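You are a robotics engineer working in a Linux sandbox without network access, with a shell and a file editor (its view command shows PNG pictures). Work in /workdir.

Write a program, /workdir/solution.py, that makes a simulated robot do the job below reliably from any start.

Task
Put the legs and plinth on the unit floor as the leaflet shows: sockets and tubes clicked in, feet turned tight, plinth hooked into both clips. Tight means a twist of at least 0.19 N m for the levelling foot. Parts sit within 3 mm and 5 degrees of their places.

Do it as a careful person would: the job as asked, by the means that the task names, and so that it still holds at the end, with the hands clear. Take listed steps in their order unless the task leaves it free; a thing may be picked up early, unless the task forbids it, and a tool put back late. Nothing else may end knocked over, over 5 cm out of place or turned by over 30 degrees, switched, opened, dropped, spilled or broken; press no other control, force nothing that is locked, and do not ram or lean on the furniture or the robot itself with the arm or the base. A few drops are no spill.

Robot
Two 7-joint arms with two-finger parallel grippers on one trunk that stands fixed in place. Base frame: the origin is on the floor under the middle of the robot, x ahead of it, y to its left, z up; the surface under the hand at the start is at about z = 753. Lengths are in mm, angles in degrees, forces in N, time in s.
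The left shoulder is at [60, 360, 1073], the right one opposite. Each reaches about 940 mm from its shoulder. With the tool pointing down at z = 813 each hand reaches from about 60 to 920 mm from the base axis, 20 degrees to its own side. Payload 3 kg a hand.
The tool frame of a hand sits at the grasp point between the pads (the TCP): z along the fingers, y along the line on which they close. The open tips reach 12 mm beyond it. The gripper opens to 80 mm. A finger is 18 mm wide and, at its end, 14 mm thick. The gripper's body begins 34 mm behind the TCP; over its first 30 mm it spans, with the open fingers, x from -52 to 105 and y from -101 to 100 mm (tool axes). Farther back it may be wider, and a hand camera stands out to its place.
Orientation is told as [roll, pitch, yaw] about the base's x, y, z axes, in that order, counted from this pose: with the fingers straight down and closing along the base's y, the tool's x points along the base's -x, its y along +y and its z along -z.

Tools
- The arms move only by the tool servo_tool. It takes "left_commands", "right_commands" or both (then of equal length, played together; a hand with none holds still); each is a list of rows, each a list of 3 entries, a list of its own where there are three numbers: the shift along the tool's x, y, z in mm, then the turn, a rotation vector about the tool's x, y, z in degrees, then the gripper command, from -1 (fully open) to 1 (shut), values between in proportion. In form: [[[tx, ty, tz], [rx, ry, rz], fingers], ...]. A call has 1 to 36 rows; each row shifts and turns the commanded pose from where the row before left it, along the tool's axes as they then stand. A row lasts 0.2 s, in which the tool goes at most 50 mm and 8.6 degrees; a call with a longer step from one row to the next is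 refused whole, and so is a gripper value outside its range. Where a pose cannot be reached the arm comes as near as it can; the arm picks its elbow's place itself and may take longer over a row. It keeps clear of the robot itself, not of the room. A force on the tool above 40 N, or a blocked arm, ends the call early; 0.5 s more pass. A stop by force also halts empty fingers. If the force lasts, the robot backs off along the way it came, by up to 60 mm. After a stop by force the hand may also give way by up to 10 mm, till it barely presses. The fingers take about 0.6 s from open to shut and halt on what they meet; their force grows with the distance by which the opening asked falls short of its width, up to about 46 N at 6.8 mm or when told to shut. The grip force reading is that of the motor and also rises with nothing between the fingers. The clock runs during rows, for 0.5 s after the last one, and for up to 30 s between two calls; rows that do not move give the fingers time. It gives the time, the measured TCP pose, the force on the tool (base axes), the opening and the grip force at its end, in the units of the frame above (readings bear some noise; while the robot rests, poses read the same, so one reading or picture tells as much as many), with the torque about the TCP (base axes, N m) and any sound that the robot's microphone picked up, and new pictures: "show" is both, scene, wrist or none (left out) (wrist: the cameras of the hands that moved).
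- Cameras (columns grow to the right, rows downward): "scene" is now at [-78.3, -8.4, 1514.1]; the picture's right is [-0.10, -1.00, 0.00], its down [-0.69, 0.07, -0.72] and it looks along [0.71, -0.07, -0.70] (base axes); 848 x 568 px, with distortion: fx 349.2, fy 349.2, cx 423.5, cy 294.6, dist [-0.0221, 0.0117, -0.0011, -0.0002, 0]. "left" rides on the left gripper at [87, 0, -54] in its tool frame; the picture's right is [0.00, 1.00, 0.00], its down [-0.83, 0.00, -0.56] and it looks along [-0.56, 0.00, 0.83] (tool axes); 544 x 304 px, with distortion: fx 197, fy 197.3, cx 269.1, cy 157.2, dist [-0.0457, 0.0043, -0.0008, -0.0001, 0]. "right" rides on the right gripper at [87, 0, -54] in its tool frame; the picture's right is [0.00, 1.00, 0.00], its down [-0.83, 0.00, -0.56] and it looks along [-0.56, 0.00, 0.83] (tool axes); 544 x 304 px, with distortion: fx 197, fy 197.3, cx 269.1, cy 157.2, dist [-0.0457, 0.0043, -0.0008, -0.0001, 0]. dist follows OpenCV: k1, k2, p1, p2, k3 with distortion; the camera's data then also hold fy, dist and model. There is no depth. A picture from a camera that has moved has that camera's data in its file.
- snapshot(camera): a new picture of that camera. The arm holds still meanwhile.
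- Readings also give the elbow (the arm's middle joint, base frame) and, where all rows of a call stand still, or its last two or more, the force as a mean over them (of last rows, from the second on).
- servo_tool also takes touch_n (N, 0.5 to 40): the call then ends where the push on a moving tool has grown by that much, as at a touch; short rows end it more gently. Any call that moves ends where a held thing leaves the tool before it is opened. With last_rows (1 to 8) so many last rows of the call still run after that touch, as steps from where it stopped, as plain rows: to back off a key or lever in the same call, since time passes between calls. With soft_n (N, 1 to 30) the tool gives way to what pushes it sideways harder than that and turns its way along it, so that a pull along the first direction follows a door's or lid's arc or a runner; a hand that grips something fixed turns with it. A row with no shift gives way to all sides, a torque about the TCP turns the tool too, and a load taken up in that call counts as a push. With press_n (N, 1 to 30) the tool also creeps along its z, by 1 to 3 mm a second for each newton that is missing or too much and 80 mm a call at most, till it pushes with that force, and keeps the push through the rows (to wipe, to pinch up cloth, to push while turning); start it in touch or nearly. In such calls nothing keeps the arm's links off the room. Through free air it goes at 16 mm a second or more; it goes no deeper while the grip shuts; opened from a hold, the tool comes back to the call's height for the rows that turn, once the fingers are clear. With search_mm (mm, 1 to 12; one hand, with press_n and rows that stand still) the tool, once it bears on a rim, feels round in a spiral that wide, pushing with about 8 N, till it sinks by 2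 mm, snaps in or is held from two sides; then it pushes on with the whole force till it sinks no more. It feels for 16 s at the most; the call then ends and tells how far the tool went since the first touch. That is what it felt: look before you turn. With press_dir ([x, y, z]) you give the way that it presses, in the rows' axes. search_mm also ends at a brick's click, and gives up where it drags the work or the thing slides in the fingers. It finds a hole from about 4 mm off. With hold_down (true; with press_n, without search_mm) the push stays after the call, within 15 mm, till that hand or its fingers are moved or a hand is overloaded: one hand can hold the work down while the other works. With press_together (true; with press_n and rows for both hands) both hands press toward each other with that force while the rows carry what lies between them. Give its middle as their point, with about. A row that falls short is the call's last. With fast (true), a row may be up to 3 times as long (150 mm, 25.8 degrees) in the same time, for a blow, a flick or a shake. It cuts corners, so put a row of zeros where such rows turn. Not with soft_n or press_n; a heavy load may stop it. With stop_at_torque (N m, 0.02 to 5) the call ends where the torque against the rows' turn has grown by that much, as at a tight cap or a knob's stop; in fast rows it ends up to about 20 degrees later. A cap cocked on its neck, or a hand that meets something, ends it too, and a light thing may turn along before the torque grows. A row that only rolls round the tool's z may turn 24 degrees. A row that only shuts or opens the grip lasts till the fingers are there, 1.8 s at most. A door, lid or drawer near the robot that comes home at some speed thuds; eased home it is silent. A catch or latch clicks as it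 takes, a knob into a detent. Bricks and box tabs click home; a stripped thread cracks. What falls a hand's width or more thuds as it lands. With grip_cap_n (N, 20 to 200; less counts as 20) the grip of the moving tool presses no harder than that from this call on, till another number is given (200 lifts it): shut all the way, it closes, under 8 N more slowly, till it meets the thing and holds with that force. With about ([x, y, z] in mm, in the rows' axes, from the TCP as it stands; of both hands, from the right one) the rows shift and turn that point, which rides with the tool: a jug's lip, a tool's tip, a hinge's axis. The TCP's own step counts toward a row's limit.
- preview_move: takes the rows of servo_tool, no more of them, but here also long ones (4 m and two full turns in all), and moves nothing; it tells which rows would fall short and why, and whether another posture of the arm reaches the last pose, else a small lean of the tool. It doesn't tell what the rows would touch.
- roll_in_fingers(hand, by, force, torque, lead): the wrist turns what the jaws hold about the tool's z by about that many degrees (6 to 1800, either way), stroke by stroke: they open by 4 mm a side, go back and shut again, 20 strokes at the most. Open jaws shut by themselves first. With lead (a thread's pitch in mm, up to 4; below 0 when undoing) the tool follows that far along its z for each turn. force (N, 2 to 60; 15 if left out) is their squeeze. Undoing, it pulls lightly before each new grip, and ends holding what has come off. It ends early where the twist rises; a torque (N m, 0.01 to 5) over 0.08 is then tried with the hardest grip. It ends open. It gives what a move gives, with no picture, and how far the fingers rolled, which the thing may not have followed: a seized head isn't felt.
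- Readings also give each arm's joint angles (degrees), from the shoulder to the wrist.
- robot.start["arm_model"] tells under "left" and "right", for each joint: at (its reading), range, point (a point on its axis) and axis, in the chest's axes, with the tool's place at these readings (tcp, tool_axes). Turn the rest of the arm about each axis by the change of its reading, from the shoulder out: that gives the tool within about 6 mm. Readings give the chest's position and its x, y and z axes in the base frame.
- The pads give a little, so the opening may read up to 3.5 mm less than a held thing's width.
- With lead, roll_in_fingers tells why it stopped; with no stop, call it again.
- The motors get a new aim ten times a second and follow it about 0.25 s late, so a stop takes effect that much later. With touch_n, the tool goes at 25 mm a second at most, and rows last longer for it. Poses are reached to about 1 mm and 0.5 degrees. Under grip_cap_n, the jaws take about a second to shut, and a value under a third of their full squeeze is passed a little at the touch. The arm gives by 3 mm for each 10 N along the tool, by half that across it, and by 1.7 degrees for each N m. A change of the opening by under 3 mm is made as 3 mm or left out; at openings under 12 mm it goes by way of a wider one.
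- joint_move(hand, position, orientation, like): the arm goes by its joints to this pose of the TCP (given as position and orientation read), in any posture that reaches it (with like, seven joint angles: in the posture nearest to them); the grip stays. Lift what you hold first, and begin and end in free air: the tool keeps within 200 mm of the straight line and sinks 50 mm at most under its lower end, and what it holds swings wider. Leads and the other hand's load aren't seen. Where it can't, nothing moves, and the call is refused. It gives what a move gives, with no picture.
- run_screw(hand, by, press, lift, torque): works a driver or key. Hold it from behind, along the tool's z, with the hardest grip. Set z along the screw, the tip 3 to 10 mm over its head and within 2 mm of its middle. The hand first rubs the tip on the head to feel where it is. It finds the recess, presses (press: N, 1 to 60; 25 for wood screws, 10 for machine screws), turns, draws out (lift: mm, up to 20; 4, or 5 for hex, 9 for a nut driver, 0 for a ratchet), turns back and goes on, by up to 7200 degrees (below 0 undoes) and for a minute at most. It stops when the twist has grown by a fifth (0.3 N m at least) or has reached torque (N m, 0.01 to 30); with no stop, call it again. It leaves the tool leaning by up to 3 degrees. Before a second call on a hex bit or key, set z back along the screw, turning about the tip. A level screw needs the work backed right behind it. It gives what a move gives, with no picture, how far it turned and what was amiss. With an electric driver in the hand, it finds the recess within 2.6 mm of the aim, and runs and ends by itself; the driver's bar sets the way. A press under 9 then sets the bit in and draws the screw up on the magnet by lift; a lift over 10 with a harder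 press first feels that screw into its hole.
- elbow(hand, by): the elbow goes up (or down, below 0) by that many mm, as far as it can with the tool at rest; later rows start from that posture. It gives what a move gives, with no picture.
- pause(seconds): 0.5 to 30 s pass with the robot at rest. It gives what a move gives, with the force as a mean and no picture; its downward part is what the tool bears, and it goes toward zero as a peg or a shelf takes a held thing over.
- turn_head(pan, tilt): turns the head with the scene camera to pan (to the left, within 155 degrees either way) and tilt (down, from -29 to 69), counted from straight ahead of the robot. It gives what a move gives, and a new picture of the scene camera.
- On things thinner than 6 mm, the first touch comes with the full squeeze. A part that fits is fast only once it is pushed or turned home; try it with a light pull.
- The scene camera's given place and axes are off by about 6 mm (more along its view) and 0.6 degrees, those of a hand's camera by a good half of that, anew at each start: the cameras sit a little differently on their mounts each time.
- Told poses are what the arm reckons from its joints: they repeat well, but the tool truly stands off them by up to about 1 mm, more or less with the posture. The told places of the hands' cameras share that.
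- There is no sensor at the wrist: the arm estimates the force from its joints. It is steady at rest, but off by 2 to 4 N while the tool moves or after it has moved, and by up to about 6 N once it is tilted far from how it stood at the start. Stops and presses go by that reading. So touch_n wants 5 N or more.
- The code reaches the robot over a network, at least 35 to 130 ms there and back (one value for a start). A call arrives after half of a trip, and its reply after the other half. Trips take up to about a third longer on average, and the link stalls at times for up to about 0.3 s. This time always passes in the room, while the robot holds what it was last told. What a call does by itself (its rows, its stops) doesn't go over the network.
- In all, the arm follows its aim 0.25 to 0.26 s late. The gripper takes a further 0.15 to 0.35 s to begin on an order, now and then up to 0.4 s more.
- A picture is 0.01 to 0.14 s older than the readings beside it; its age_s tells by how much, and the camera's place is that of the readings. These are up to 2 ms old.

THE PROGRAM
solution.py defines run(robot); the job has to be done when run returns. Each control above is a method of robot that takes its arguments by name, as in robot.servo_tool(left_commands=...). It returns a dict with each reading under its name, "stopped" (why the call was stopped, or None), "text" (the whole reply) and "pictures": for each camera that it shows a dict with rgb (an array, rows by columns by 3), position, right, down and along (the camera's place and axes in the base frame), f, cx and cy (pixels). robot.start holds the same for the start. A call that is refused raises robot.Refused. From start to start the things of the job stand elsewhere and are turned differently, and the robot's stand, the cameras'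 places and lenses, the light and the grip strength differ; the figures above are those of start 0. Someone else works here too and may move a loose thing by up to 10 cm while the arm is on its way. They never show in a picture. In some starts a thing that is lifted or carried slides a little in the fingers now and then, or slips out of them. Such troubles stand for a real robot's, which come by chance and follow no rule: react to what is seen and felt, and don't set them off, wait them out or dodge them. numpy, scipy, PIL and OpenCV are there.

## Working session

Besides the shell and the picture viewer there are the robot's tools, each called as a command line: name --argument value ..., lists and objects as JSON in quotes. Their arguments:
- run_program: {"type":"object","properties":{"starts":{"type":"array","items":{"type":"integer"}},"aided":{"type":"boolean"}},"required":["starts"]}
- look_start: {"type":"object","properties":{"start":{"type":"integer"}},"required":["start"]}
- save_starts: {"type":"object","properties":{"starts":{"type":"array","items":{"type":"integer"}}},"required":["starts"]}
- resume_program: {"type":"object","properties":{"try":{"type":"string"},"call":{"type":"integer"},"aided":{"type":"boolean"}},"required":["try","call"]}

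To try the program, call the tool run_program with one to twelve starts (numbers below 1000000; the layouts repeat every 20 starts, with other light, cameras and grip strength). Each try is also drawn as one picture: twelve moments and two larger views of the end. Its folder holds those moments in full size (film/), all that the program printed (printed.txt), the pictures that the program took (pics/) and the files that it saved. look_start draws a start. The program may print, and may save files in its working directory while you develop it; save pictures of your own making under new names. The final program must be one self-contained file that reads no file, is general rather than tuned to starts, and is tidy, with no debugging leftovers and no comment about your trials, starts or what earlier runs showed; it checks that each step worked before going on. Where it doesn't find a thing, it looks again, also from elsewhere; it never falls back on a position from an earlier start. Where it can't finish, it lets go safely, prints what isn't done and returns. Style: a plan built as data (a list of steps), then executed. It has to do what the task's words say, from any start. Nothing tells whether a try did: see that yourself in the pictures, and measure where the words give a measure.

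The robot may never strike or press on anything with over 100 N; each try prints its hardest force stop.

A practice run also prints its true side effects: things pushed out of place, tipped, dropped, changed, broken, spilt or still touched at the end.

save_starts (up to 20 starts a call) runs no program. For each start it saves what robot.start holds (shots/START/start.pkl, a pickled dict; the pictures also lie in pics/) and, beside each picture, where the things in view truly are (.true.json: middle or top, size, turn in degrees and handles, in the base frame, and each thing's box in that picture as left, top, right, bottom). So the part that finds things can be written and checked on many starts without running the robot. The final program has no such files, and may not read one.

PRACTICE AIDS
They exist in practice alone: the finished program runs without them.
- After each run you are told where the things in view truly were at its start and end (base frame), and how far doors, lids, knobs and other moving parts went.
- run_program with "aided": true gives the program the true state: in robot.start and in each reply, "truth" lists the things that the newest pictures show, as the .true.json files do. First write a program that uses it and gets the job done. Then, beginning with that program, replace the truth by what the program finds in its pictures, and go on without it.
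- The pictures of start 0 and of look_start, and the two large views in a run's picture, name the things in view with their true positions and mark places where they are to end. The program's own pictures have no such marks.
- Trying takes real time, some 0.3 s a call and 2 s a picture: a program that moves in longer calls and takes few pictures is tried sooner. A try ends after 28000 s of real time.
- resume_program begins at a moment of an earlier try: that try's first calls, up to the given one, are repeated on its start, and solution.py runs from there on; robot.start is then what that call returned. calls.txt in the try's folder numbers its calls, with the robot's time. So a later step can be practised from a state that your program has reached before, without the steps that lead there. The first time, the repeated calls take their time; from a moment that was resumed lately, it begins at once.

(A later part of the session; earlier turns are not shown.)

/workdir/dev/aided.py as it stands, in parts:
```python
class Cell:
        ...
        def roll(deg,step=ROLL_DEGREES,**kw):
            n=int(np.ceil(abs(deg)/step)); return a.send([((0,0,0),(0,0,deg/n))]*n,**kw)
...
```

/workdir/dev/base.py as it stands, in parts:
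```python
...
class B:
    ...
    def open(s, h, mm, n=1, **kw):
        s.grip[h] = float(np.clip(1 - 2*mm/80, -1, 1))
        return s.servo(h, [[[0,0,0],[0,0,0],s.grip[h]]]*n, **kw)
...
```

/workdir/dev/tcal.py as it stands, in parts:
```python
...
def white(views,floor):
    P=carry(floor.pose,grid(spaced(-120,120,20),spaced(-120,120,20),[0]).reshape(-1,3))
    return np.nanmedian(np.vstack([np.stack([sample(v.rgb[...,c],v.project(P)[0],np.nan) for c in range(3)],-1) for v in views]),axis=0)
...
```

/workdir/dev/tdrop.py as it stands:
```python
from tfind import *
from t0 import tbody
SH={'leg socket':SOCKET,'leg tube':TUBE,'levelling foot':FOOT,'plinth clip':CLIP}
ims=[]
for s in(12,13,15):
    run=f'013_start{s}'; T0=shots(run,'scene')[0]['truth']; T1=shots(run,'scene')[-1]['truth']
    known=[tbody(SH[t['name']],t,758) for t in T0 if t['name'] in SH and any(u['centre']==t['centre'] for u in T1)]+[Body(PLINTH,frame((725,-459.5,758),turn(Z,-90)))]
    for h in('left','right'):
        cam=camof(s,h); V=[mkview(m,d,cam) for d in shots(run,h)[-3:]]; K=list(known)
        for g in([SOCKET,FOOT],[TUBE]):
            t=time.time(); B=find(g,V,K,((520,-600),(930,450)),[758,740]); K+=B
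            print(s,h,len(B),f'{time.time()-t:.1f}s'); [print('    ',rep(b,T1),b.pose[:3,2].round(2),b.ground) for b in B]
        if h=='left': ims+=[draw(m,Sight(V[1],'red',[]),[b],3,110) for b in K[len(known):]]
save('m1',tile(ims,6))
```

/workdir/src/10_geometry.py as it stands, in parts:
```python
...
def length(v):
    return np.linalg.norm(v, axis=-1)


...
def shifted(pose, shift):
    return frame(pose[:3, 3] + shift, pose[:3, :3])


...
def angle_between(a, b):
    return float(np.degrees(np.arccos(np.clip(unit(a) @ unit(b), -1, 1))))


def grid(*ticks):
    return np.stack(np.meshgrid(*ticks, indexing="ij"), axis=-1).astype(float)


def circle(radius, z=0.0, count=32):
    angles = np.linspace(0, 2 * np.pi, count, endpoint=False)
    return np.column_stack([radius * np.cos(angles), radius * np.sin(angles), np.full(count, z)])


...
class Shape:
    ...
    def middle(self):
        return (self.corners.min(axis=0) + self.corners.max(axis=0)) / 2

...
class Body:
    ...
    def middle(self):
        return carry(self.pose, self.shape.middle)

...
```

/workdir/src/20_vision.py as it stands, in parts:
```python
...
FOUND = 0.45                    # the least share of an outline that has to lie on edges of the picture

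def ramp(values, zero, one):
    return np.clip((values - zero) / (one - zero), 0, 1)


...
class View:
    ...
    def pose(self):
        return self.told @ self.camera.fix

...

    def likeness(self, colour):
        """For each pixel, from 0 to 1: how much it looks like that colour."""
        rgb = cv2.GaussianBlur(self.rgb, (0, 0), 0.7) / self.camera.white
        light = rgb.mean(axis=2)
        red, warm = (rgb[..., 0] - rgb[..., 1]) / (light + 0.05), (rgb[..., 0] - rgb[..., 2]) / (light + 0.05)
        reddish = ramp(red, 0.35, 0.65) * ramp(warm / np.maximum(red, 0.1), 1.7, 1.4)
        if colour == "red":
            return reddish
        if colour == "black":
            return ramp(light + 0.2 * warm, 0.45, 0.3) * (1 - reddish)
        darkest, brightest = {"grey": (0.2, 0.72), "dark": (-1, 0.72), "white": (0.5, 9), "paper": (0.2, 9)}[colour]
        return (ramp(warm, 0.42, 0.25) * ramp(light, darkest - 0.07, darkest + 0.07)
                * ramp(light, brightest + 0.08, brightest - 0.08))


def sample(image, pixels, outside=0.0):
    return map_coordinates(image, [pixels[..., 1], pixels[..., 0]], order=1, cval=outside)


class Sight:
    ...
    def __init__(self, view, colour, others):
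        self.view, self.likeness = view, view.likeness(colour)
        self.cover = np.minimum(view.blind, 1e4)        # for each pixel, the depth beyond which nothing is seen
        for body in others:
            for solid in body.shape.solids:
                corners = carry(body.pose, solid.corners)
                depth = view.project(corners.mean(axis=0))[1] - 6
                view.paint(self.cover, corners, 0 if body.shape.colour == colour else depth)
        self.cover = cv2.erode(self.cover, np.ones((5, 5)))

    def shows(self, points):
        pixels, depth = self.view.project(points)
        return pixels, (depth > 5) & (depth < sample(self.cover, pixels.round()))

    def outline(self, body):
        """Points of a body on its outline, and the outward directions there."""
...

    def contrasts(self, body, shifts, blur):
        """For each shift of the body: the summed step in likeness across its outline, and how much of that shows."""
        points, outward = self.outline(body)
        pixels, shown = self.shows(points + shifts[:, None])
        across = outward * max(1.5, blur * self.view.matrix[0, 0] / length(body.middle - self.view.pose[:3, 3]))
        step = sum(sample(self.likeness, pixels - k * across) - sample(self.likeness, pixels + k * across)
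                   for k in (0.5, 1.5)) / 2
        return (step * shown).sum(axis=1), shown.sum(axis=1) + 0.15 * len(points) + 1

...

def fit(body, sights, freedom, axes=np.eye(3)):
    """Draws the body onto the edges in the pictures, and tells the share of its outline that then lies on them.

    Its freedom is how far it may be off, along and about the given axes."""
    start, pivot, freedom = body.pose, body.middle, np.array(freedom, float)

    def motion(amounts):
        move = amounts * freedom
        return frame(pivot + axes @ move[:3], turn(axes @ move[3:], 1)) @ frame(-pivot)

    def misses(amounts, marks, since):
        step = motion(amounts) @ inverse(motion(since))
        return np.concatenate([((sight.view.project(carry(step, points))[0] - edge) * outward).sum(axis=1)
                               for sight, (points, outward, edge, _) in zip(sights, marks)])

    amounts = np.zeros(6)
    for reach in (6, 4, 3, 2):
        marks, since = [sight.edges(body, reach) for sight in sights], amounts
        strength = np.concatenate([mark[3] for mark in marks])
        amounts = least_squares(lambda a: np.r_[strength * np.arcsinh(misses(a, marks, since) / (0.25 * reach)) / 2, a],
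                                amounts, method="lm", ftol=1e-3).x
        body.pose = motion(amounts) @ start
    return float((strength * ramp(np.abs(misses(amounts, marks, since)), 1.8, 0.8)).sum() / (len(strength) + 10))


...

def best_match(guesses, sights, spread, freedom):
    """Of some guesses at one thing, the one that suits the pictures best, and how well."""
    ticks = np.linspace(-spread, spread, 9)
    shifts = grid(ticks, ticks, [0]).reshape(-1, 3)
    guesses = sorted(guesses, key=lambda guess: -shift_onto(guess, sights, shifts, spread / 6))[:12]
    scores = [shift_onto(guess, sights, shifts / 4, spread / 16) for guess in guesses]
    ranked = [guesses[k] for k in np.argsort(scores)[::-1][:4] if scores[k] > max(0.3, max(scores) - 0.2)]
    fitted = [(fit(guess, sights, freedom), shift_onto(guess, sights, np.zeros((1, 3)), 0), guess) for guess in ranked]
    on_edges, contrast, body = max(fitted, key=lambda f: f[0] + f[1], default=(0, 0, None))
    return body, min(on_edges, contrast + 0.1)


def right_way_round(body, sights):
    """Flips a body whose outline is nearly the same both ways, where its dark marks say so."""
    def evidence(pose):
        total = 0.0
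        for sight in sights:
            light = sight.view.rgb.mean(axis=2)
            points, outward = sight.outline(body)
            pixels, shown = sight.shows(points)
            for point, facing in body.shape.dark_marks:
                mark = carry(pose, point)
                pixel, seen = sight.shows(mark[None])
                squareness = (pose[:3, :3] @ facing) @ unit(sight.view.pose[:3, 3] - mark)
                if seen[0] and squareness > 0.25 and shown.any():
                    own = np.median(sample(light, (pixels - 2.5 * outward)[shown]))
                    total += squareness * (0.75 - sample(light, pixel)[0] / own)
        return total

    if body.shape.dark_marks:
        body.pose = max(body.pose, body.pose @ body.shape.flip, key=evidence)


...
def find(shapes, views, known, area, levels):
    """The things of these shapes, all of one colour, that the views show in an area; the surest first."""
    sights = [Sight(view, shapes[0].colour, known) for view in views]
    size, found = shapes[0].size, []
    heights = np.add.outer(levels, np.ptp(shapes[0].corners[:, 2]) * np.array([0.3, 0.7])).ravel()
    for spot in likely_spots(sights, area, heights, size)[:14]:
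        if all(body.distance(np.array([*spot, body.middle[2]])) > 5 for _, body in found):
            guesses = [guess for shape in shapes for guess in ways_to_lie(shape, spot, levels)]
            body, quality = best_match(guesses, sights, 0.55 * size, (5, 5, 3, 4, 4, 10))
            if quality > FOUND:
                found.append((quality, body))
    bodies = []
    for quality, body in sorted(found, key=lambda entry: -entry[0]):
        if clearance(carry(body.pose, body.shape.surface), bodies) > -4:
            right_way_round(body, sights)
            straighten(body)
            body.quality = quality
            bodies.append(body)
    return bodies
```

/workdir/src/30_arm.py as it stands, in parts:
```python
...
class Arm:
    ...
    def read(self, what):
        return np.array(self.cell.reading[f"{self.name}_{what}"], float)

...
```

View /workdir/pics/m1.png

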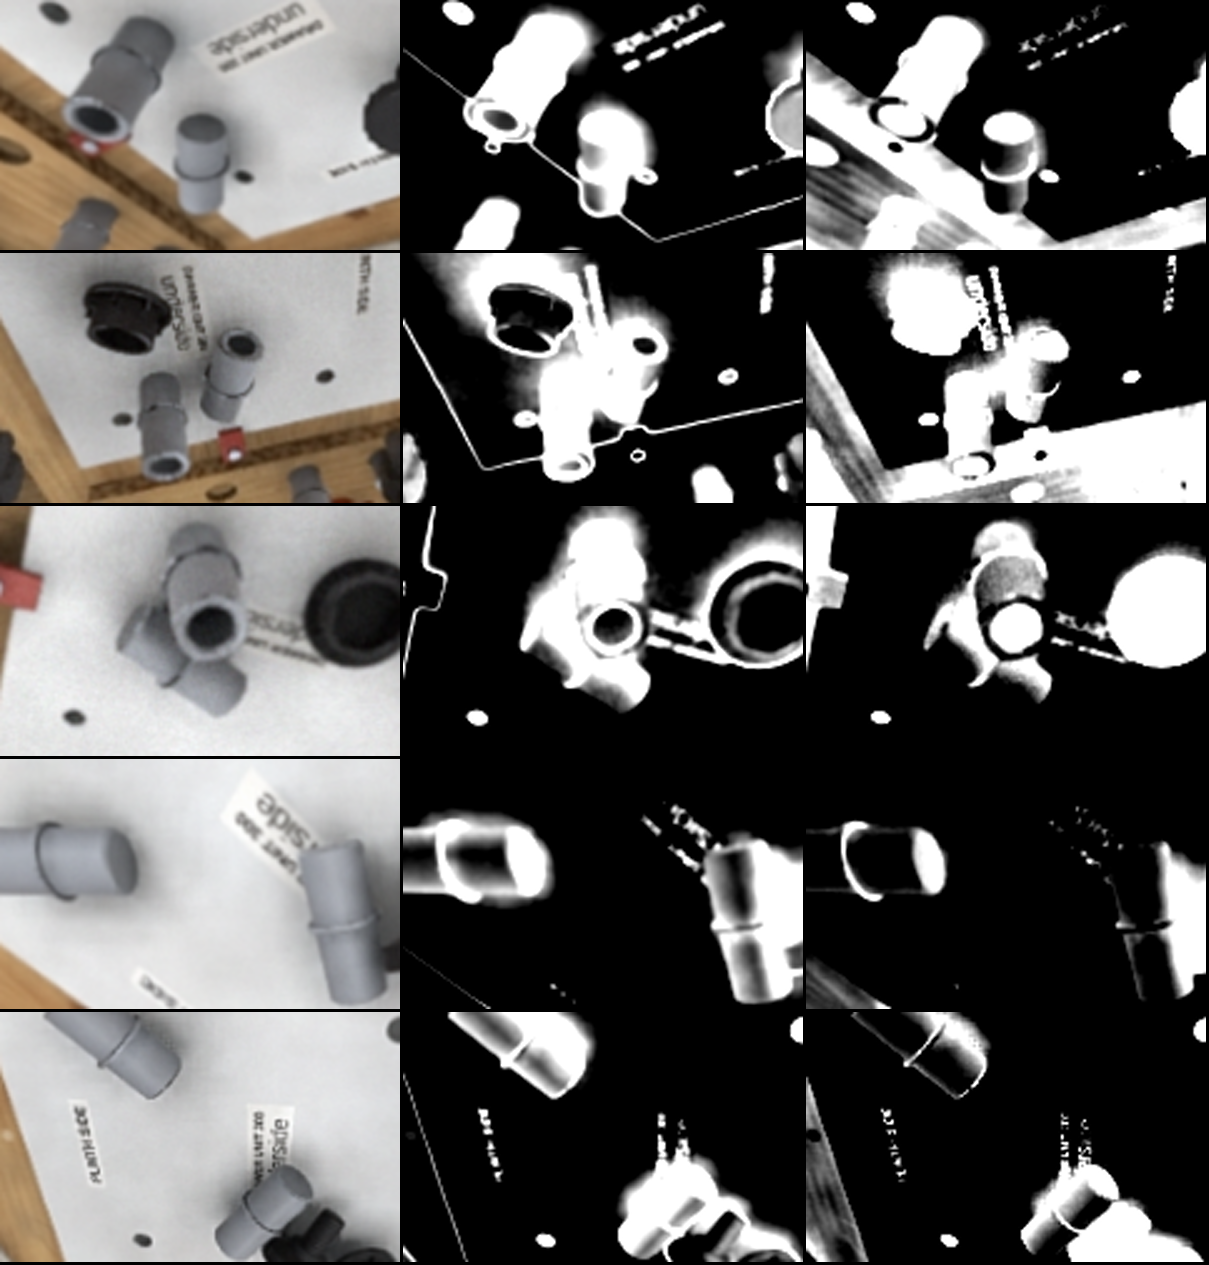

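```bash
cd /workdir; python3 - <<'E'
p='/workdir/src/20_vision.py'; s=open(p).read()
a=s.index('        darkest, brightest = {'); b=s.index('def sample(')
s=s[:a]+'''        plain = ramp(warm, 0.42, 0.25)
        if colour == "grey":
            return plain * ramp(light, 0.12, 0.24) * ramp(light + 2.5 * np.minimum(warm, 0.02), 1.0, 0.7)
        zero, one = {"dark": (0.8, 0.64), "white": (0.4, 0.6), "paper": (0.12, 0.26)}[colour]
        return plain * ramp(light, zero, one)


'''+s[b:]
a=s.index('    def contrasts('); b=s.index('def fit(')
s=s[:a]+'''    def borders(self, inside, outside):
        """How well the colours on the two sides of an edge suit the outline of the sought thing."""
        return inside * (1 - (0.35 if self.colour == "grey" else 0.75) * outside)

    def responses(self, slack):
        """For each outward direction and pixel: how much it looks like an outline within slack pixels."""
        if not self.response_cache:
            smooth = cv2.GaussianBlur(self.view.rgb, (0, 0), 0.8) / self.view.camera.white.astype(np.float32)
            down, right = np.gradient(smooth, axis=(0, 1))
            slopes = [length(right * x + down * y) for x, y, _ in DIRECTIONS[:len(DIRECTIONS) // 2]] * 2
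            self.response_cache[0] = [
                ramp(slopes[k] - slopes[k - len(slopes) // 4], 0.01, 0.05)
                * self.borders(*(np.roll(self.likeness, np.round(way * direction[1::-1]).astype(int), (0, 1))
                                 for way in (2.4, -2.4))) for k, direction in enumerate(DIRECTIONS)]
        if slack not in self.response_cache:
            disc = cv2.getStructuringElement(cv2.MORPH_ELLIPSE, (2 * slack + 1,) * 2)
            self.response_cache[slack] = np.array([cv2.blur(cv2.dilate(response, disc), (slack | 1,) * 2)
                                                   for response in self.response_cache[0]])
        return self.response_cache[slack]

    def support(self, body, shifts, slack_mm):
        """For each shift of the body: how much of its outline the picture bears out, and how much of it shows."""
        points, outward = self.outline(body)
        pixels, shown = self.shows(points + shifts[:, None])
        slack = slack_mm * self.view.matrix[0, 0] / length(body.middle - self.view.pose[:3, 3])
        responses = self.responses(int(np.clip(np.round(slack), 1, 10)))
        columns, rows = np.moveaxis(np.round(pixels * shown[..., None]).astype(int), -1, 0)
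        borne = responses[np.argmax(outward @ DIRECTIONS[:, :2].T, axis=1), rows, columns]
        return (borne * shown).sum(axis=1), shown.sum(axis=1) + 0.1 * len(points) + 1

    def edges(self, body, reach):
        """The outline's points that show, their outward directions, the edges that lie nearest, their strengths."""
        points, outward = self.outline(body)
        pixels, shown = self.shows(points)
        points, outward, pixels = points[shown], outward[shown], pixels[shown]
        offsets = np.arange(-reach - 2.5, reach + 2.6, 0.5)
        line = pixels[:, None] + outward[:, None] * offsets[:, None]
        colours, likeness, offsets = self.view.colours(line) / self.view.camera.white, sample(self.likeness, line), offsets[5:-5]
        slope = np.nan_to_num(length(colours[:, 6:-4] - colours[:, 4:-6]))
        fitting = self.borders(likeness[:, :-10], likeness[:, 10:])
        best = np.argmax(np.sqrt(slope) * fitting * (1 - 0.4 * (offsets / reach) ** 2), axis=1)
        near = np.abs(offsets - offsets[best, None]) <= 2
        weights = near * np.maximum(slope - 0.6 * (near * slope).max(axis=1, keepdims=True), 0) + 1e-9 * near
        found = (weights * offsets).sum(axis=1) / weights.sum(axis=1)
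        strength = (ramp(slope, 0.015, 0.045) * ramp(fitting, 0.1, 0.55))[np.arange(len(best)), best]
        return points, outward, pixels + outward * found[:, None], strength


def shift_onto(body, sights, shifts, slack_mm):
    """Moves the body by that one of the shifts which suits the pictures best, and tells how well."""
    borne, shown = np.sum([sight.support(body, shifts, slack_mm) for sight in sights], axis=0)
    best = np.argmax(borne / shown)
    body.pose = shifted(body.pose, shifts[best])
    return borne[best] / shown[best]


'''+s[b:]
s=s.replace('''        self.view, self.likeness = view, view.likeness(colour)
''','''        self.view, self.colour, self.likeness, self.response_cache = view, colour, view.likeness(colour), {}
''')
s=s.replace('''    def likeness(self, colour):''','''    def colours(self, pixels):
        return np.stack([sample(self.rgb[..., channel], pixels, np.nan) for channel in range(3)], axis=-1)

    def likeness(self, colour):''')
s=s.replace('''

def ramp(''','''DIRECTIONS = circle(1, count=16)


def ramp(''')
a=s.index('def best_match('); b=s.index('def right_way_round')
s=s[:a]+'''def best_match(guesses, sights, spread, freedom):
    """Of some guesses at one thing, the one that suits the pictures best, and how well."""
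    ticks = np.linspace(-spread, spread, 11)
    shifts = grid(ticks, ticks, [0]).reshape(-1, 3)
    guesses = sorted(guesses, key=lambda guess: -shift_onto(guess, sights, shifts, spread / 8))[:14]
    guesses = sorted(guesses, key=lambda guess: -shift_onto(guess, sights, shifts / 4, spread / 24))[:5]
    scores = [(fit(guess, sights, freedom) + shift_onto(guess, sights, np.zeros((1, 3)), 0)) / 2 for guess in guesses]
    return guesses[int(np.argmax(scores))], max(scores)


'''+s[b:]
s=s.replace("            if quality > FOUND:\n                found","            if DEBUG: print('       spot',spot.round(),body.shape.name,body.middle.round(),round(angle_between(body.pose[:3,2],Z)),round(quality,2))\n            if quality > FOUND:\n                found")
s=s.replace("DIRECTIONS = circle(1, count=16)","DIRECTIONS = circle(1, count=16)\nDEBUG = 0")
open(p,'w').write(s)
E
cd dev; python3 tcal.py | grep -v "^   t\|^    \[" | cut -c1-120; sed -i 's/^ims=\[\]/ims=[]; m.DEBUG=1/' tdrop.py; python3 tdrop.py | grep -v "spot.* 0\.[012]"
```

```text
7 [243.08 230.93 225.89] [227.58 217.28 210.56] floor [733.75 -64.94 752.33] 1.0494738453813761 [np.float64(0.73)]
   cal 23 fix [ 1.76 -0.7  -2.33 -0.12  0.31  0.16] floor [720.23 -60.55 758.21] -0.12 rms 0.35200000000000004 sd [0.79 
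   cal 23 fix [-3.19 -2.25  2.02 -0.06 -0.33 -0.29] floor [719.21 -59.15 758.03] 0.29 rms 0.284 sd [0.73 0.59 0.4  0.14 
12 [207.77 208.66 199.31] [187.05 188.42 178.17] floor [739.98 -53.18 752.15] 0.6195079553457246 [np.float64(0.72), np.f
   cal 22 fix [-1.03  1.62 -2.25 -0.01 -0.03  0.12] floor [718.78 -60.38 758.78] -0.24 rms 0.22799999999999998 sd [0.83 
   cal 24 fix [-4.87 -3.39 -1.06  0.03  0.   -0.11] floor [721.27 -60.25 757.12] -0.2 rms 0.22000000000000003 sd [0.68 0
13 [236.71 224.72 214.81] [228.86 218.82 207.92] floor [715.55 -64.84 754.98] -0.05943177719188246 [np.float64(0.8), np.
   cal 23 fix [ 4.38  0.36 -5.05  0.05  0.25  0.21] floor [718.97 -59.26 757.69] -0.08 rms 0.26 sd [0.78 0.67 0.39 0.14 
   cal 23 fix [ 1.93 -0.04  0.41 -0.04  0.24 -0.09] floor [691.24 -61.2  757.06] 179.9 rms 0.30400000000000005 sd [0.76 
15 [185.44 177.15 170.67] [178.53 171.35 162.41] floor [748.35 -54.19 752.24] -0.38469959594517333 [np.float64(0.69)]
   cal 23 fix [-3.68  1.49 -2.07 -0.21  0.12  0.24] floor [719.86 -58.88 758.51] -0.03 rms 0.244 sd [0.75 0.65 0.39 0.14
   cal 23 fix [-3.5   0.02 -1.04 -0.14  0.03 -0.11] floor [719.07 -62.03 757.76] 0.07 rms 0.264 sd [0.75 0.6  0.41 0.14 
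17 [254.93 238.4  225.  ] [254.64 234.34 219.25] floor [751.83 -67.08 754.08] 0.09152658751792248 [np.float64(0.72)]
   cal 23 fix [ 0.23 -1.56 -4.79 -0.07  0.09  0.  ] floor [719.28 -59.97 758.36] -0.38 rms 0.296 sd [0.77 0.67 0.41 0.16
   cal 23 fix [-1.03  5.26  2.08 -0.26  0.28 -0.01] floor [721.27 -59.71 757.18] 0.11 rms 0.256 sd [0.76 0.62 0.4  0.13 
18 [207.41 206.   206.06] [200.65 201.25 199.89] floor [730.88 -42.55 758.4 ] -0.14501249790972118 [np.float64(0.76)]
   cal 22 fix [-3.24 -1.55  3.56  0.11  0.27  0.3 ] floor [720.48 -60.25 757.18] -0.12 rms 0.24 sd [0.81 0.62 0.39 0.15 
   cal 23 fix [-2.14 -3.3   1.53 -0.28 -0.1   0.29] floor [720.87 -59.13 758.01] 0.23 rms 0.23199999999999998 sd [0.73 0
       spot [636. 126.] socket [635. 128. 760.] 29 0.65
       spot [762.   7.] foot [752.  10. 784.] 0 0.9
12 left 2 5.5s
     foot [752.1  10.4 784.2] err [ 0.1 -0.6  0.2] tilt 0/0 q 0.90 [0. 0. 1.] 758
     socket [635.2 127.6 759.7] err [ 0.2  0.6 -0.3] tilt 29/29 q 0.65 [0.21 0.44 0.87] 740
       spot [ 930. -233.] tube [ 949. -263.  760.] 91 0.48
       spot [ 755. -158.] tube [ 750. -157.  778.] 87 0.73
       spot [ 660. -128.] tube [ 656. -121.  796.] 1 0.82
       spot [930. -37.] tube [964. -49. 762.] 88 0.5
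       spot [930.  38.] tube [961.  55. 771.] 85 0.43
       spot [ 930. -153.] tube [ 958. -173.  758.] 86 0.39
       spot [735.  23.] tube [745.  15. 793.] 4 0.41
12 left 4 3.1s
     tube [ 656.2 -120.9  796.3] err [-0.8  0.1  1.3] tilt 0/0 q 0.82 [0. 0. 1.] 758
     tube [ 749.5 -157.1  778.1] err [-0.5 -0.1  1.1] tilt 93/85 q 0.73 [-0.75  0.66 -0.06] 758
     tube [963.9 -48.9 762.1] err [213.9 108.1 -14.9] tilt 92/85 q 0.50 [-0.1  -0.99 -0.04] 740
     tube [ 948.9 -262.5  760.2] err [ 93.9  37.5 -24.8] tilt 89/0 q 0.48 [-0.11 -0.99  0.02] 740
       spot [639. 141.] socket [636. 125. 757.] 33 0.59
       spot [636. 119.] socket [636. 130. 758.] 177 0.58
       spot [766.  26.] foot [754.  11. 783.] 1 0.9
12 right 3 2.1s
     foot [754.3  11.2 783.5] err [ 2.3  0.2 -0.5] tilt 0/0 q 0.90 [0. 0. 1.] 758
     socket [636.2 125.  757.3] err [ 1.2 -2.  -2.7] tilt 33/29 q 0.59 [-0.08 -0.54  0.84] 740
     socket [636.2 129.6 758.5] err [ 1.2  2.6 -1.5] tilt 177/29 q 0.58 [-0.05 -0.03 -1.  ] 740
       spot [ 750. -153.] tube [ 752. -157.  776.] 86 0.72
       spot [ 930. -253.] tube [ 950. -262.  760.] 85 0.45
       spot [ 660. -113.] tube [ 659. -121.  793.] 0 0.79
       spot [930. -78.] tube [950. -49. 773.] 85 0.45
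       spot [930.  -2.] tube [957.  24. 773.] 88 0.46
       spot [735.   3.] tube [762.  16. 778.] 85 0.33
       spot [ 930. -163.] tube [ 959. -175.  759.] 84 0.38
       spot [520. 375.] tube [518. 374. 777.] 84 0.3
       spot [520. 410.] tube [522. 423. 775.] 83 0.3
12 right 5 3.5s
     tube [ 658.7 -121.   793.2] err [ 1.7  0.  -1.8] tilt 0/0 q 0.79 [0. 0. 1.] 758
     tube [ 752.  -157.3  776.2] err [ 2.  -0.3 -0.8] tilt 94/85 q 0.72 [-0.77  0.63 -0.07] 758
     tube [956.7  23.5 772.5] err [206.7 180.5  -4.5] tilt 92/85 q 0.46 [ 0.1   0.99 -0.03] 758
     tube [ 950.4 -261.7  760.1] err [ 95.4  38.3 -24.9] tilt 95/0 q 0.45 [ 0.01 -1.   -0.08] 740
     tube [950.2 -48.9 773.2] err [200.2 108.1  -3.8] tilt 85/85 q 0.45 [-0.01  1.    0.08] 758
       spot [654. -38.] socket [652. -34. 777.] 29 0.9
       spot [665.  59.] foot [663.  62. 784.] 2 0.9
13 left 2 5.9s
     foot [662.8  61.9 783.9] err [-1.2  0.9 -0.1] tilt 0/0 q 0.90 [0. 0. 1.] 740
     socket [652.4 -34.3 777.2] err [-0.6  0.7 -0.8] tilt 29/29 q 0.90 [-0.34 -0.35  0.88] 758
       spot [ 690. -118.] tube [ 711. -111.  776.] 84 0.68
       spot [ 930. -188.] tube [ 960. -219.  757.] 84 0.47
       spot [930.  78.] tube [957. 100. 757.] 85 0.55
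       spot [930.  -7.] tube [962. -24. 778.] 82 0.49
       spot [ 930. -118.] tube [ 950. -108.  773.] 84 0.43
       spot [635.  38.] tube [662.  61. 793.] 1 0.3
13 left 4 3.4s
     tube [ 711.1 -111.3  775.8] err [-0.9  0.7 -1.2] tilt 84/85 q 0.68 [0.32 0.94 0.1 ] 758
     tube [956.5  99.7 756.9] err [244.5 211.7 -20.1] tilt 95/85 q 0.55 [ 0.08  0.99 -0.09] 740
     tube [961.5 -23.7 777.9] err [249.5  88.3   0.9] tilt 82/85 q 0.49 [0.22 0.97 0.14] 758
     tube [ 960.4 -219.   757.5] err [105.4  81.  -27.5] tilt 84/0 q 0.47 [-0.11 -0.99  0.1 ] 740
       spot [669.  85.] foot [664.  61. 783.] 1 0.8
       spot [654. -30.] socket [652. -35. 778.] 29 0.88
       spot [673. 107.] foot [667.  71. 775.] 1 0.73
       spot [677. 134.] socket [682. 114. 761.] 31 0.36
13 right 2 3.2s
     socket [652.5 -35.2 777.6] err [-0.5 -0.2 -0.4] tilt 29/29 q 0.88 [-0.39 -0.28  0.87] 758
     foot [663.7  60.6 783.1] err [-0.3 -0.4 -0.9] tilt 0/0 q 0.80 [0. 0. 1.] 758
       spot [ 700. -123.] tube [ 711. -114.  777.] 85 0.64
       spot [ 670. -118.] tube [ 657. -127.  794.] 1 0.69
       spot [ 930. -223.] tube [ 962. -245.  757.] 84 0.5
       spot [930.  53.] tube [953.  63. 759.] 86 0.5
       spot [930. -47.] tube [960. -37. 777.] 87 0.5
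       spot [ 930. -128.] tube [ 959. -136.  758.] 84 0.41
       spot [650.  28.] tube [657.  56. 783.] 4 0.32
13 right 5 3.4s
     tube [ 656.7 -126.7  794. ] err [-0.3 -0.7 -1. ] tilt 0/0 q 0.69 [0. 0. 1.] 758
     tube [ 711.3 -113.5  776.6] err [-0.7 -1.5 -0.4] tilt 85/85 q 0.64 [0.33 0.94 0.08] 758
     tube [953.4  62.7 759.4] err [241.4 174.7 -17.6] tilt 86/85 q 0.50 [-0.11  0.99  0.07] 740
     tube [960.4 -36.8 776.6] err [248.4  75.2  -0.4] tilt 87/85 q 0.50 [0.27 0.96 0.05] 758
     tube [ 962.2 -244.8  756.8] err [107.2  55.2 -28.2] tilt 96/0 q 0.50 [ 0.14 -0.98 -0.11] 740
       spot [617.  37.] socket [614.  38. 776.] 20 0.86
       spot [662.   7.] foot [654.   1. 777.] 66 0.77
15 left 2 2.9s
     socket [613.7  38.4 776.2] err [-0.3  1.4  1.2] tilt 20/19 q 0.86 [-0.34 -0.03  0.94] 758
     foot [653.9   0.6 777.3] err [-0.1  0.6  0.3] tilt 66/66 q 0.77 [0.52 0.75 0.41] 758
       spot [ 780. -153.] tube [ 778. -155.  778.] 86 0.77
       spot [685. -42.] tube [692. -26. 777.] 84 0.71
       spot [675.  -7.] tube [692. -26. 777.] 84 0.71
       spot [930.  88.] tube [952. 103. 758.] 84 0.39
       spot [930.   3.] tube [955.  22. 775.] 87 0.32
       spot [665. 189.] tube [669. 188. 783.] 1 0.36
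15 left 3 3.0s
     tube [ 777.8 -154.5  778.1] err [0.8 0.5 1.1] tilt 86/85 q 0.77 [ 0.68 -0.73  0.07] 758
     tube [691.8 -25.5 777.5] err [0.8 0.5 0.5] tilt 84/85 q 0.71 [0.57 0.82 0.11] 758
     tube [691.8 -25.5 777.5] err [0.8 0.5 0.5] tilt 84/85 q 0.71 [0.57 0.82 0.11] 758
       spot [624.  55.] foot [615.  57. 762.] 64 0.67
       spot [658.  26.] socket [662.  12. 782.] 109 0.49
       spot [654.   7.] foot [653.  -2. 776.] 64 0.59
15 right 2 3.3s
     foot [614.7  57.1 761.9] err [-39.3  57.1 -15.1] tilt 64/66 q 0.67 [-0.08 -0.9   0.44] 740
     foot [653.1  -2.1 776.3] err [-0.9 -2.1 -0.7] tilt 64/66 q 0.59 [0.5  0.75 0.44] 758
       spot [685. -32.] tube [691. -28. 776.] 85 0.69
       spot [ 775. -153.] tube [ 777. -157.  777.] 84 0.78
       spot [930.  53.] tube [931.  80. 775.] 81 0.45
       spot [930. -27.] tube [960. -14. 774.] 84 0.44
       spot [520. 375.] tube [509. 401. 760.] 85 0.3
15 right 2 3.0s
     tube [ 777.  -157.1  776.9] err [ 0.  -2.1 -0.1] tilt 96/85 q 0.78 [-0.68  0.73 -0.1 ] 758
     tube [690.8 -28.1 776.4] err [-0.2 -2.1 -0.6] tilt 85/85 q 0.69 [0.58 0.81 0.08] 758
```

```bash
cd /workdir && ls . src dev runs && wc -l src/* dev/*.py && cat src/10_geometry.py src/15_parts.py
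```

```text
.:
dev
pics
runs
shots
solution.py
src
src_old
start0

dev:
aided.py
base.py
c0.pkl
cal.py
cams.pkl
collect.py
data.py
e1.py
e2.py
e3.py
e4.py
e5.py
mont.py
t.py
t0.py
tcal.py
tdrop.py
tfind.py
trace.py
vis.py

runs:
002_start1
003_start0
004_start0
005_start0
006_start0
007_start0
008_start0
009_start0
010_start0
011_start2
012_start0
012_start1
012_start3
012_start4
013_start12
013_start13
013_start15
013_start17
013_start18
013_start7

src:
10_geometry.py
15_parts.py
20_vision.py
30_arm.py
  188 src/10_geometry.py
   36 src/15_parts.py
  275 src/20_vision.py
  175 src/30_arm.py
  117 dev/aided.py
   60 dev/base.py
   47 dev/cal.py
   45 dev/collect.py
   38 dev/data.py
   27 dev/e1.py
   27 dev/e2.py
   38 dev/e3.py
   21 dev/e4.py
   19 dev/e5.py
   18 dev/mont.py
    9 dev/t.py
   21 dev/t0.py
   37 dev/tcal.py
   14 dev/tdrop.py
   20 dev/tfind.py
   22 dev/trace.py
   45 dev/vis.py
 1299 total
import itertools
from dataclasses import dataclass, field
from functools import cached_property

import cv2
import numpy as np
from scipy.ndimage import gaussian_filter, map_coordinates, maximum_filter
from scipy.optimize import least_squares
from scipy.spatial.transform import Rotation

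# ---------------------------------------------------------------------------- geometry
# Lengths are in mm and angles in degrees. A pose is a 4 x 4 matrix.

X, Y, Z = np.eye(3)
inverse = np.linalg.inv


def length(v):
    return np.linalg.norm(v, axis=-1)


def unit(v):
    return v / length(v)[..., None]


def turn(axis, degrees):
    return Rotation.from_rotvec(np.multiply(axis, degrees), degrees=True).as_matrix()


def frame(origin=(0, 0, 0), axes=np.eye(3)):
    pose = np.eye(4)
    pose[:3, :3], pose[:3, 3] = axes, origin
    return pose


def shifted(pose, shift):
    return frame(pose[:3, 3] + shift, pose[:3, :3])


def spun(pose, degrees):
    return pose @ frame(axes=turn(Z, degrees))


def carry(pose, points):
    return np.asarray(points, float) @ pose[:3, :3].T + pose[:3, 3]


def difference(a, b):
    """The shift and the rotation vector that take pose a to pose b, in the axes of a."""
    step = inverse(a) @ b
    return step[:3, 3], Rotation.from_matrix(step[:3, :3]).as_rotvec(degrees=True)


def axes_along(z, x_hint):
    z = unit(z)
    x = unit(x_hint - z * (x_hint @ z))
    return np.column_stack([x, np.cross(z, x), z])


def heading(v):
    return float(np.degrees(np.arctan2(v[1], v[0])))


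def wrap(degrees):
    return (degrees + 180) % 360 - 180


def angle_between(a, b):
    return float(np.degrees(np.arccos(np.clip(unit(a) @ unit(b), -1, 1))))


def grid(*ticks):
    return np.stack(np.meshgrid(*ticks, indexing="ij"), axis=-1).astype(float)


def circle(radius, z=0.0, count=32):
    angles = np.linspace(0, 2 * np.pi, count, endpoint=False)
    return np.column_stack([radius * np.cos(angles), radius * np.sin(angles), np.full(count, z)])


def spaced(low, high, step):
    return np.linspace(low, high, int(np.ceil(abs(high - low) / step)) + 1)


@dataclass
class Box:
    low: tuple
    high: tuple

    @cached_property
    def corners(self):
        return grid(*zip(self.low, self.high)).reshape(-1, 3)

    def surface(self, step):
        points = grid(*(spaced(a, b, step) for a, b in zip(self.low, self.high))).reshape(-1, 3)
        return points[(np.isclose(points, self.low) | np.isclose(points, self.high)).any(axis=1)]

    def distance(self, points):
        out = np.maximum(self.low - points, points - self.high)
        return length(np.maximum(out, 0)) + np.minimum(out.max(axis=-1), 0)


@dataclass
class Drum:
    """A cylinder along z; with a bore it is a pipe, with a low radius a cone."""
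    radius: float
    low: float
    high: float
    centre: tuple = (0, 0, 0)
    bore: float = -np.inf
    low_radius: float = 0.0

    @cached_property
    def corners(self):
        return np.vstack([circle(self.low_radius or self.radius, self.low),
                          circle(self.radius, self.high)]) + self.centre

    def surface(self, step):
        count = max(6, int(2 * np.pi * self.radius / step))
        return np.vstack([circle(self.radius, z, count) for z in spaced(self.low, self.high, step)]) + self.centre

    def distance(self, points):
        points = points - self.centre
        r, z = length(points[..., :2]), points[..., 2]
        side, end = np.maximum(r - self.radius, self.bore - r), np.maximum(self.low - z, z - self.high)
        return np.hypot(np.maximum(side, 0), np.maximum(end, 0)) + np.minimum(np.maximum(side, end), 0)


@dataclass(eq=False)
class Shape:
    name: str
    colour: str
    solids: list
    round: bool = False                         # looks the same at any turn about its z
    tilts: tuple = (0,)                         # the tilts at which it comes to rest on a flat top
    sunk: float = 0.0                           # how deep it stands in its tray
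    grips: list = field(default_factory=list)
    dark_marks: tuple = ()                      # points, and the way they face, that tell it from itself flipped
    flip: np.ndarray = None

    @cached_property
    def corners(self):
        return np.vstack([solid.corners for solid in self.solids])

    @cached_property
    def middle(self):
        return (self.corners.min(axis=0) + self.corners.max(axis=0)) / 2

    @cached_property
    def size(self):
        return float(length(self.corners - self.middle).max())

    @cached_property
    def surface(self):
        return np.vstack([solid.surface(max(12.0, self.size / 8)) for solid in self.solids])

    def resting(self, spot, tilt=0, yaw=0):
        """The pose in which it lies on a flat top with its middle over the spot."""
        axes = turn(Z, yaw) @ turn(Y, tilt)
        return frame((*(spot - axes @ self.middle)[:2], spot[2] - (self.corners @ axes[2]).min()), axes)


@dataclass(eq=False)
class Body:
    shape: Shape
    pose: np.ndarray
    ground: float = -np.inf                     # the height of the top that it stands on or in

    @property
    def middle(self):
        return carry(self.pose, self.shape.middle)

    def distance(self, points):
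        local = carry(inverse(self.pose), points)
        return np.min([solid.distance(local) for solid in self.shape.solids], axis=0)


def clearance(points, bodies, enough=30.0):
    """The least distance from the points to the bodies, counted up to enough."""
    low, high = points.min(axis=0), points.max(axis=0)
    for body in bodies:
        middle = body.middle
        if length(middle - np.clip(middle, low, high)) < body.shape.size + enough:
            near = points[length(points - middle) < body.shape.size + enough]
            if len(near):
                enough = min(enough, float(body.distance(near).min()))
    return enough


# ---------------------------------------------------------------------------- the things of the job
# Each part is described as it stands when fitted, with z up and x toward the plinth's side.

FINGERS_DOWN = np.diag([-1.0, 1.0, -1.0])


@dataclass
class Grip:
    """Where a part is held. Its x and z span the plane in which the hand may pitch."""
    point: tuple
    width: float
    opening: float                  # of the fingers on their way in and out
    spins: tuple
    pitches: tuple
    fits: bool = True               # the part can be put in its place with this grip


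ALL_ROUND = tuple(range(0, 360, 15))
SOCKET = Shape("socket", "black", [Drum(7.5, -12, 0), Drum(29, 0, 4), Drum(20.5, 4, 26, bore=16.3)],
               round=True, tilts=(29, 111, 180), sunk=12)
TUBE = Shape("tube", "grey", [Drum(16, 0, 74, bore=10), Drum(19, 33, 36)], round=True, tilts=(0, 85), sunk=10,
             dark_marks=[((0, 0, 74), Z)], flip=frame((0, 0, 74), turn(X, 180)))
FOOT = Shape("foot", "black", [Drum(9, 0, 30), Drum(14, 30, 35), Drum(22, 35, 41, low_radius=14), Drum(27.5, 41, 53)],
             round=True, tilts=(0, 66, 180), sunk=15)
CLIP = Shape("clip", "red", [Drum(20.3, 0, 16, bore=16.5), Box((18, -4.7, 0), (32, 4.7, 16)),
                             Drum(7.5, 0, 16, centre=(38, 0, 0))])
PLINTH = Shape("plinth", "grey", [Box((-8, y, 0), (8, y + 74.5, 98)) for y in (-149, -74.5, 0, 74.5)]
               + [Box((-25, y - 5, 45), (-8, y + 5, 70)) for y in (-98, 98)],
               dark_marks=[((-10, y, 66), -X) for y in (-98, 98)], flip=frame(axes=turn(Z, 180)))
FLOOR = Shape("floor", "white", [Box((-150, -150, -18), (150, 150, 0))])

HOLE = Shape("hole", "dark", [Drum(8, -0.1, 0)], round=True)
HOLES = {"near left": (-100, 98, 0), "near right": (-100, -98, 0), "far left": (72, 98, 0), "far right": (72, -98, 0)}
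HOLE_PATTERN = Shape("holes", "dark", [Drum(8, -0.1, 0, centre=place) for place in HOLES.values()])
LEAFLET = Shape("leaflet", "paper", [Box((0, y, z), (3, y + 140, z + 99)) for y in (-210, -70, 70) for z in (0, 99, 198)], tilts=(27,))
```

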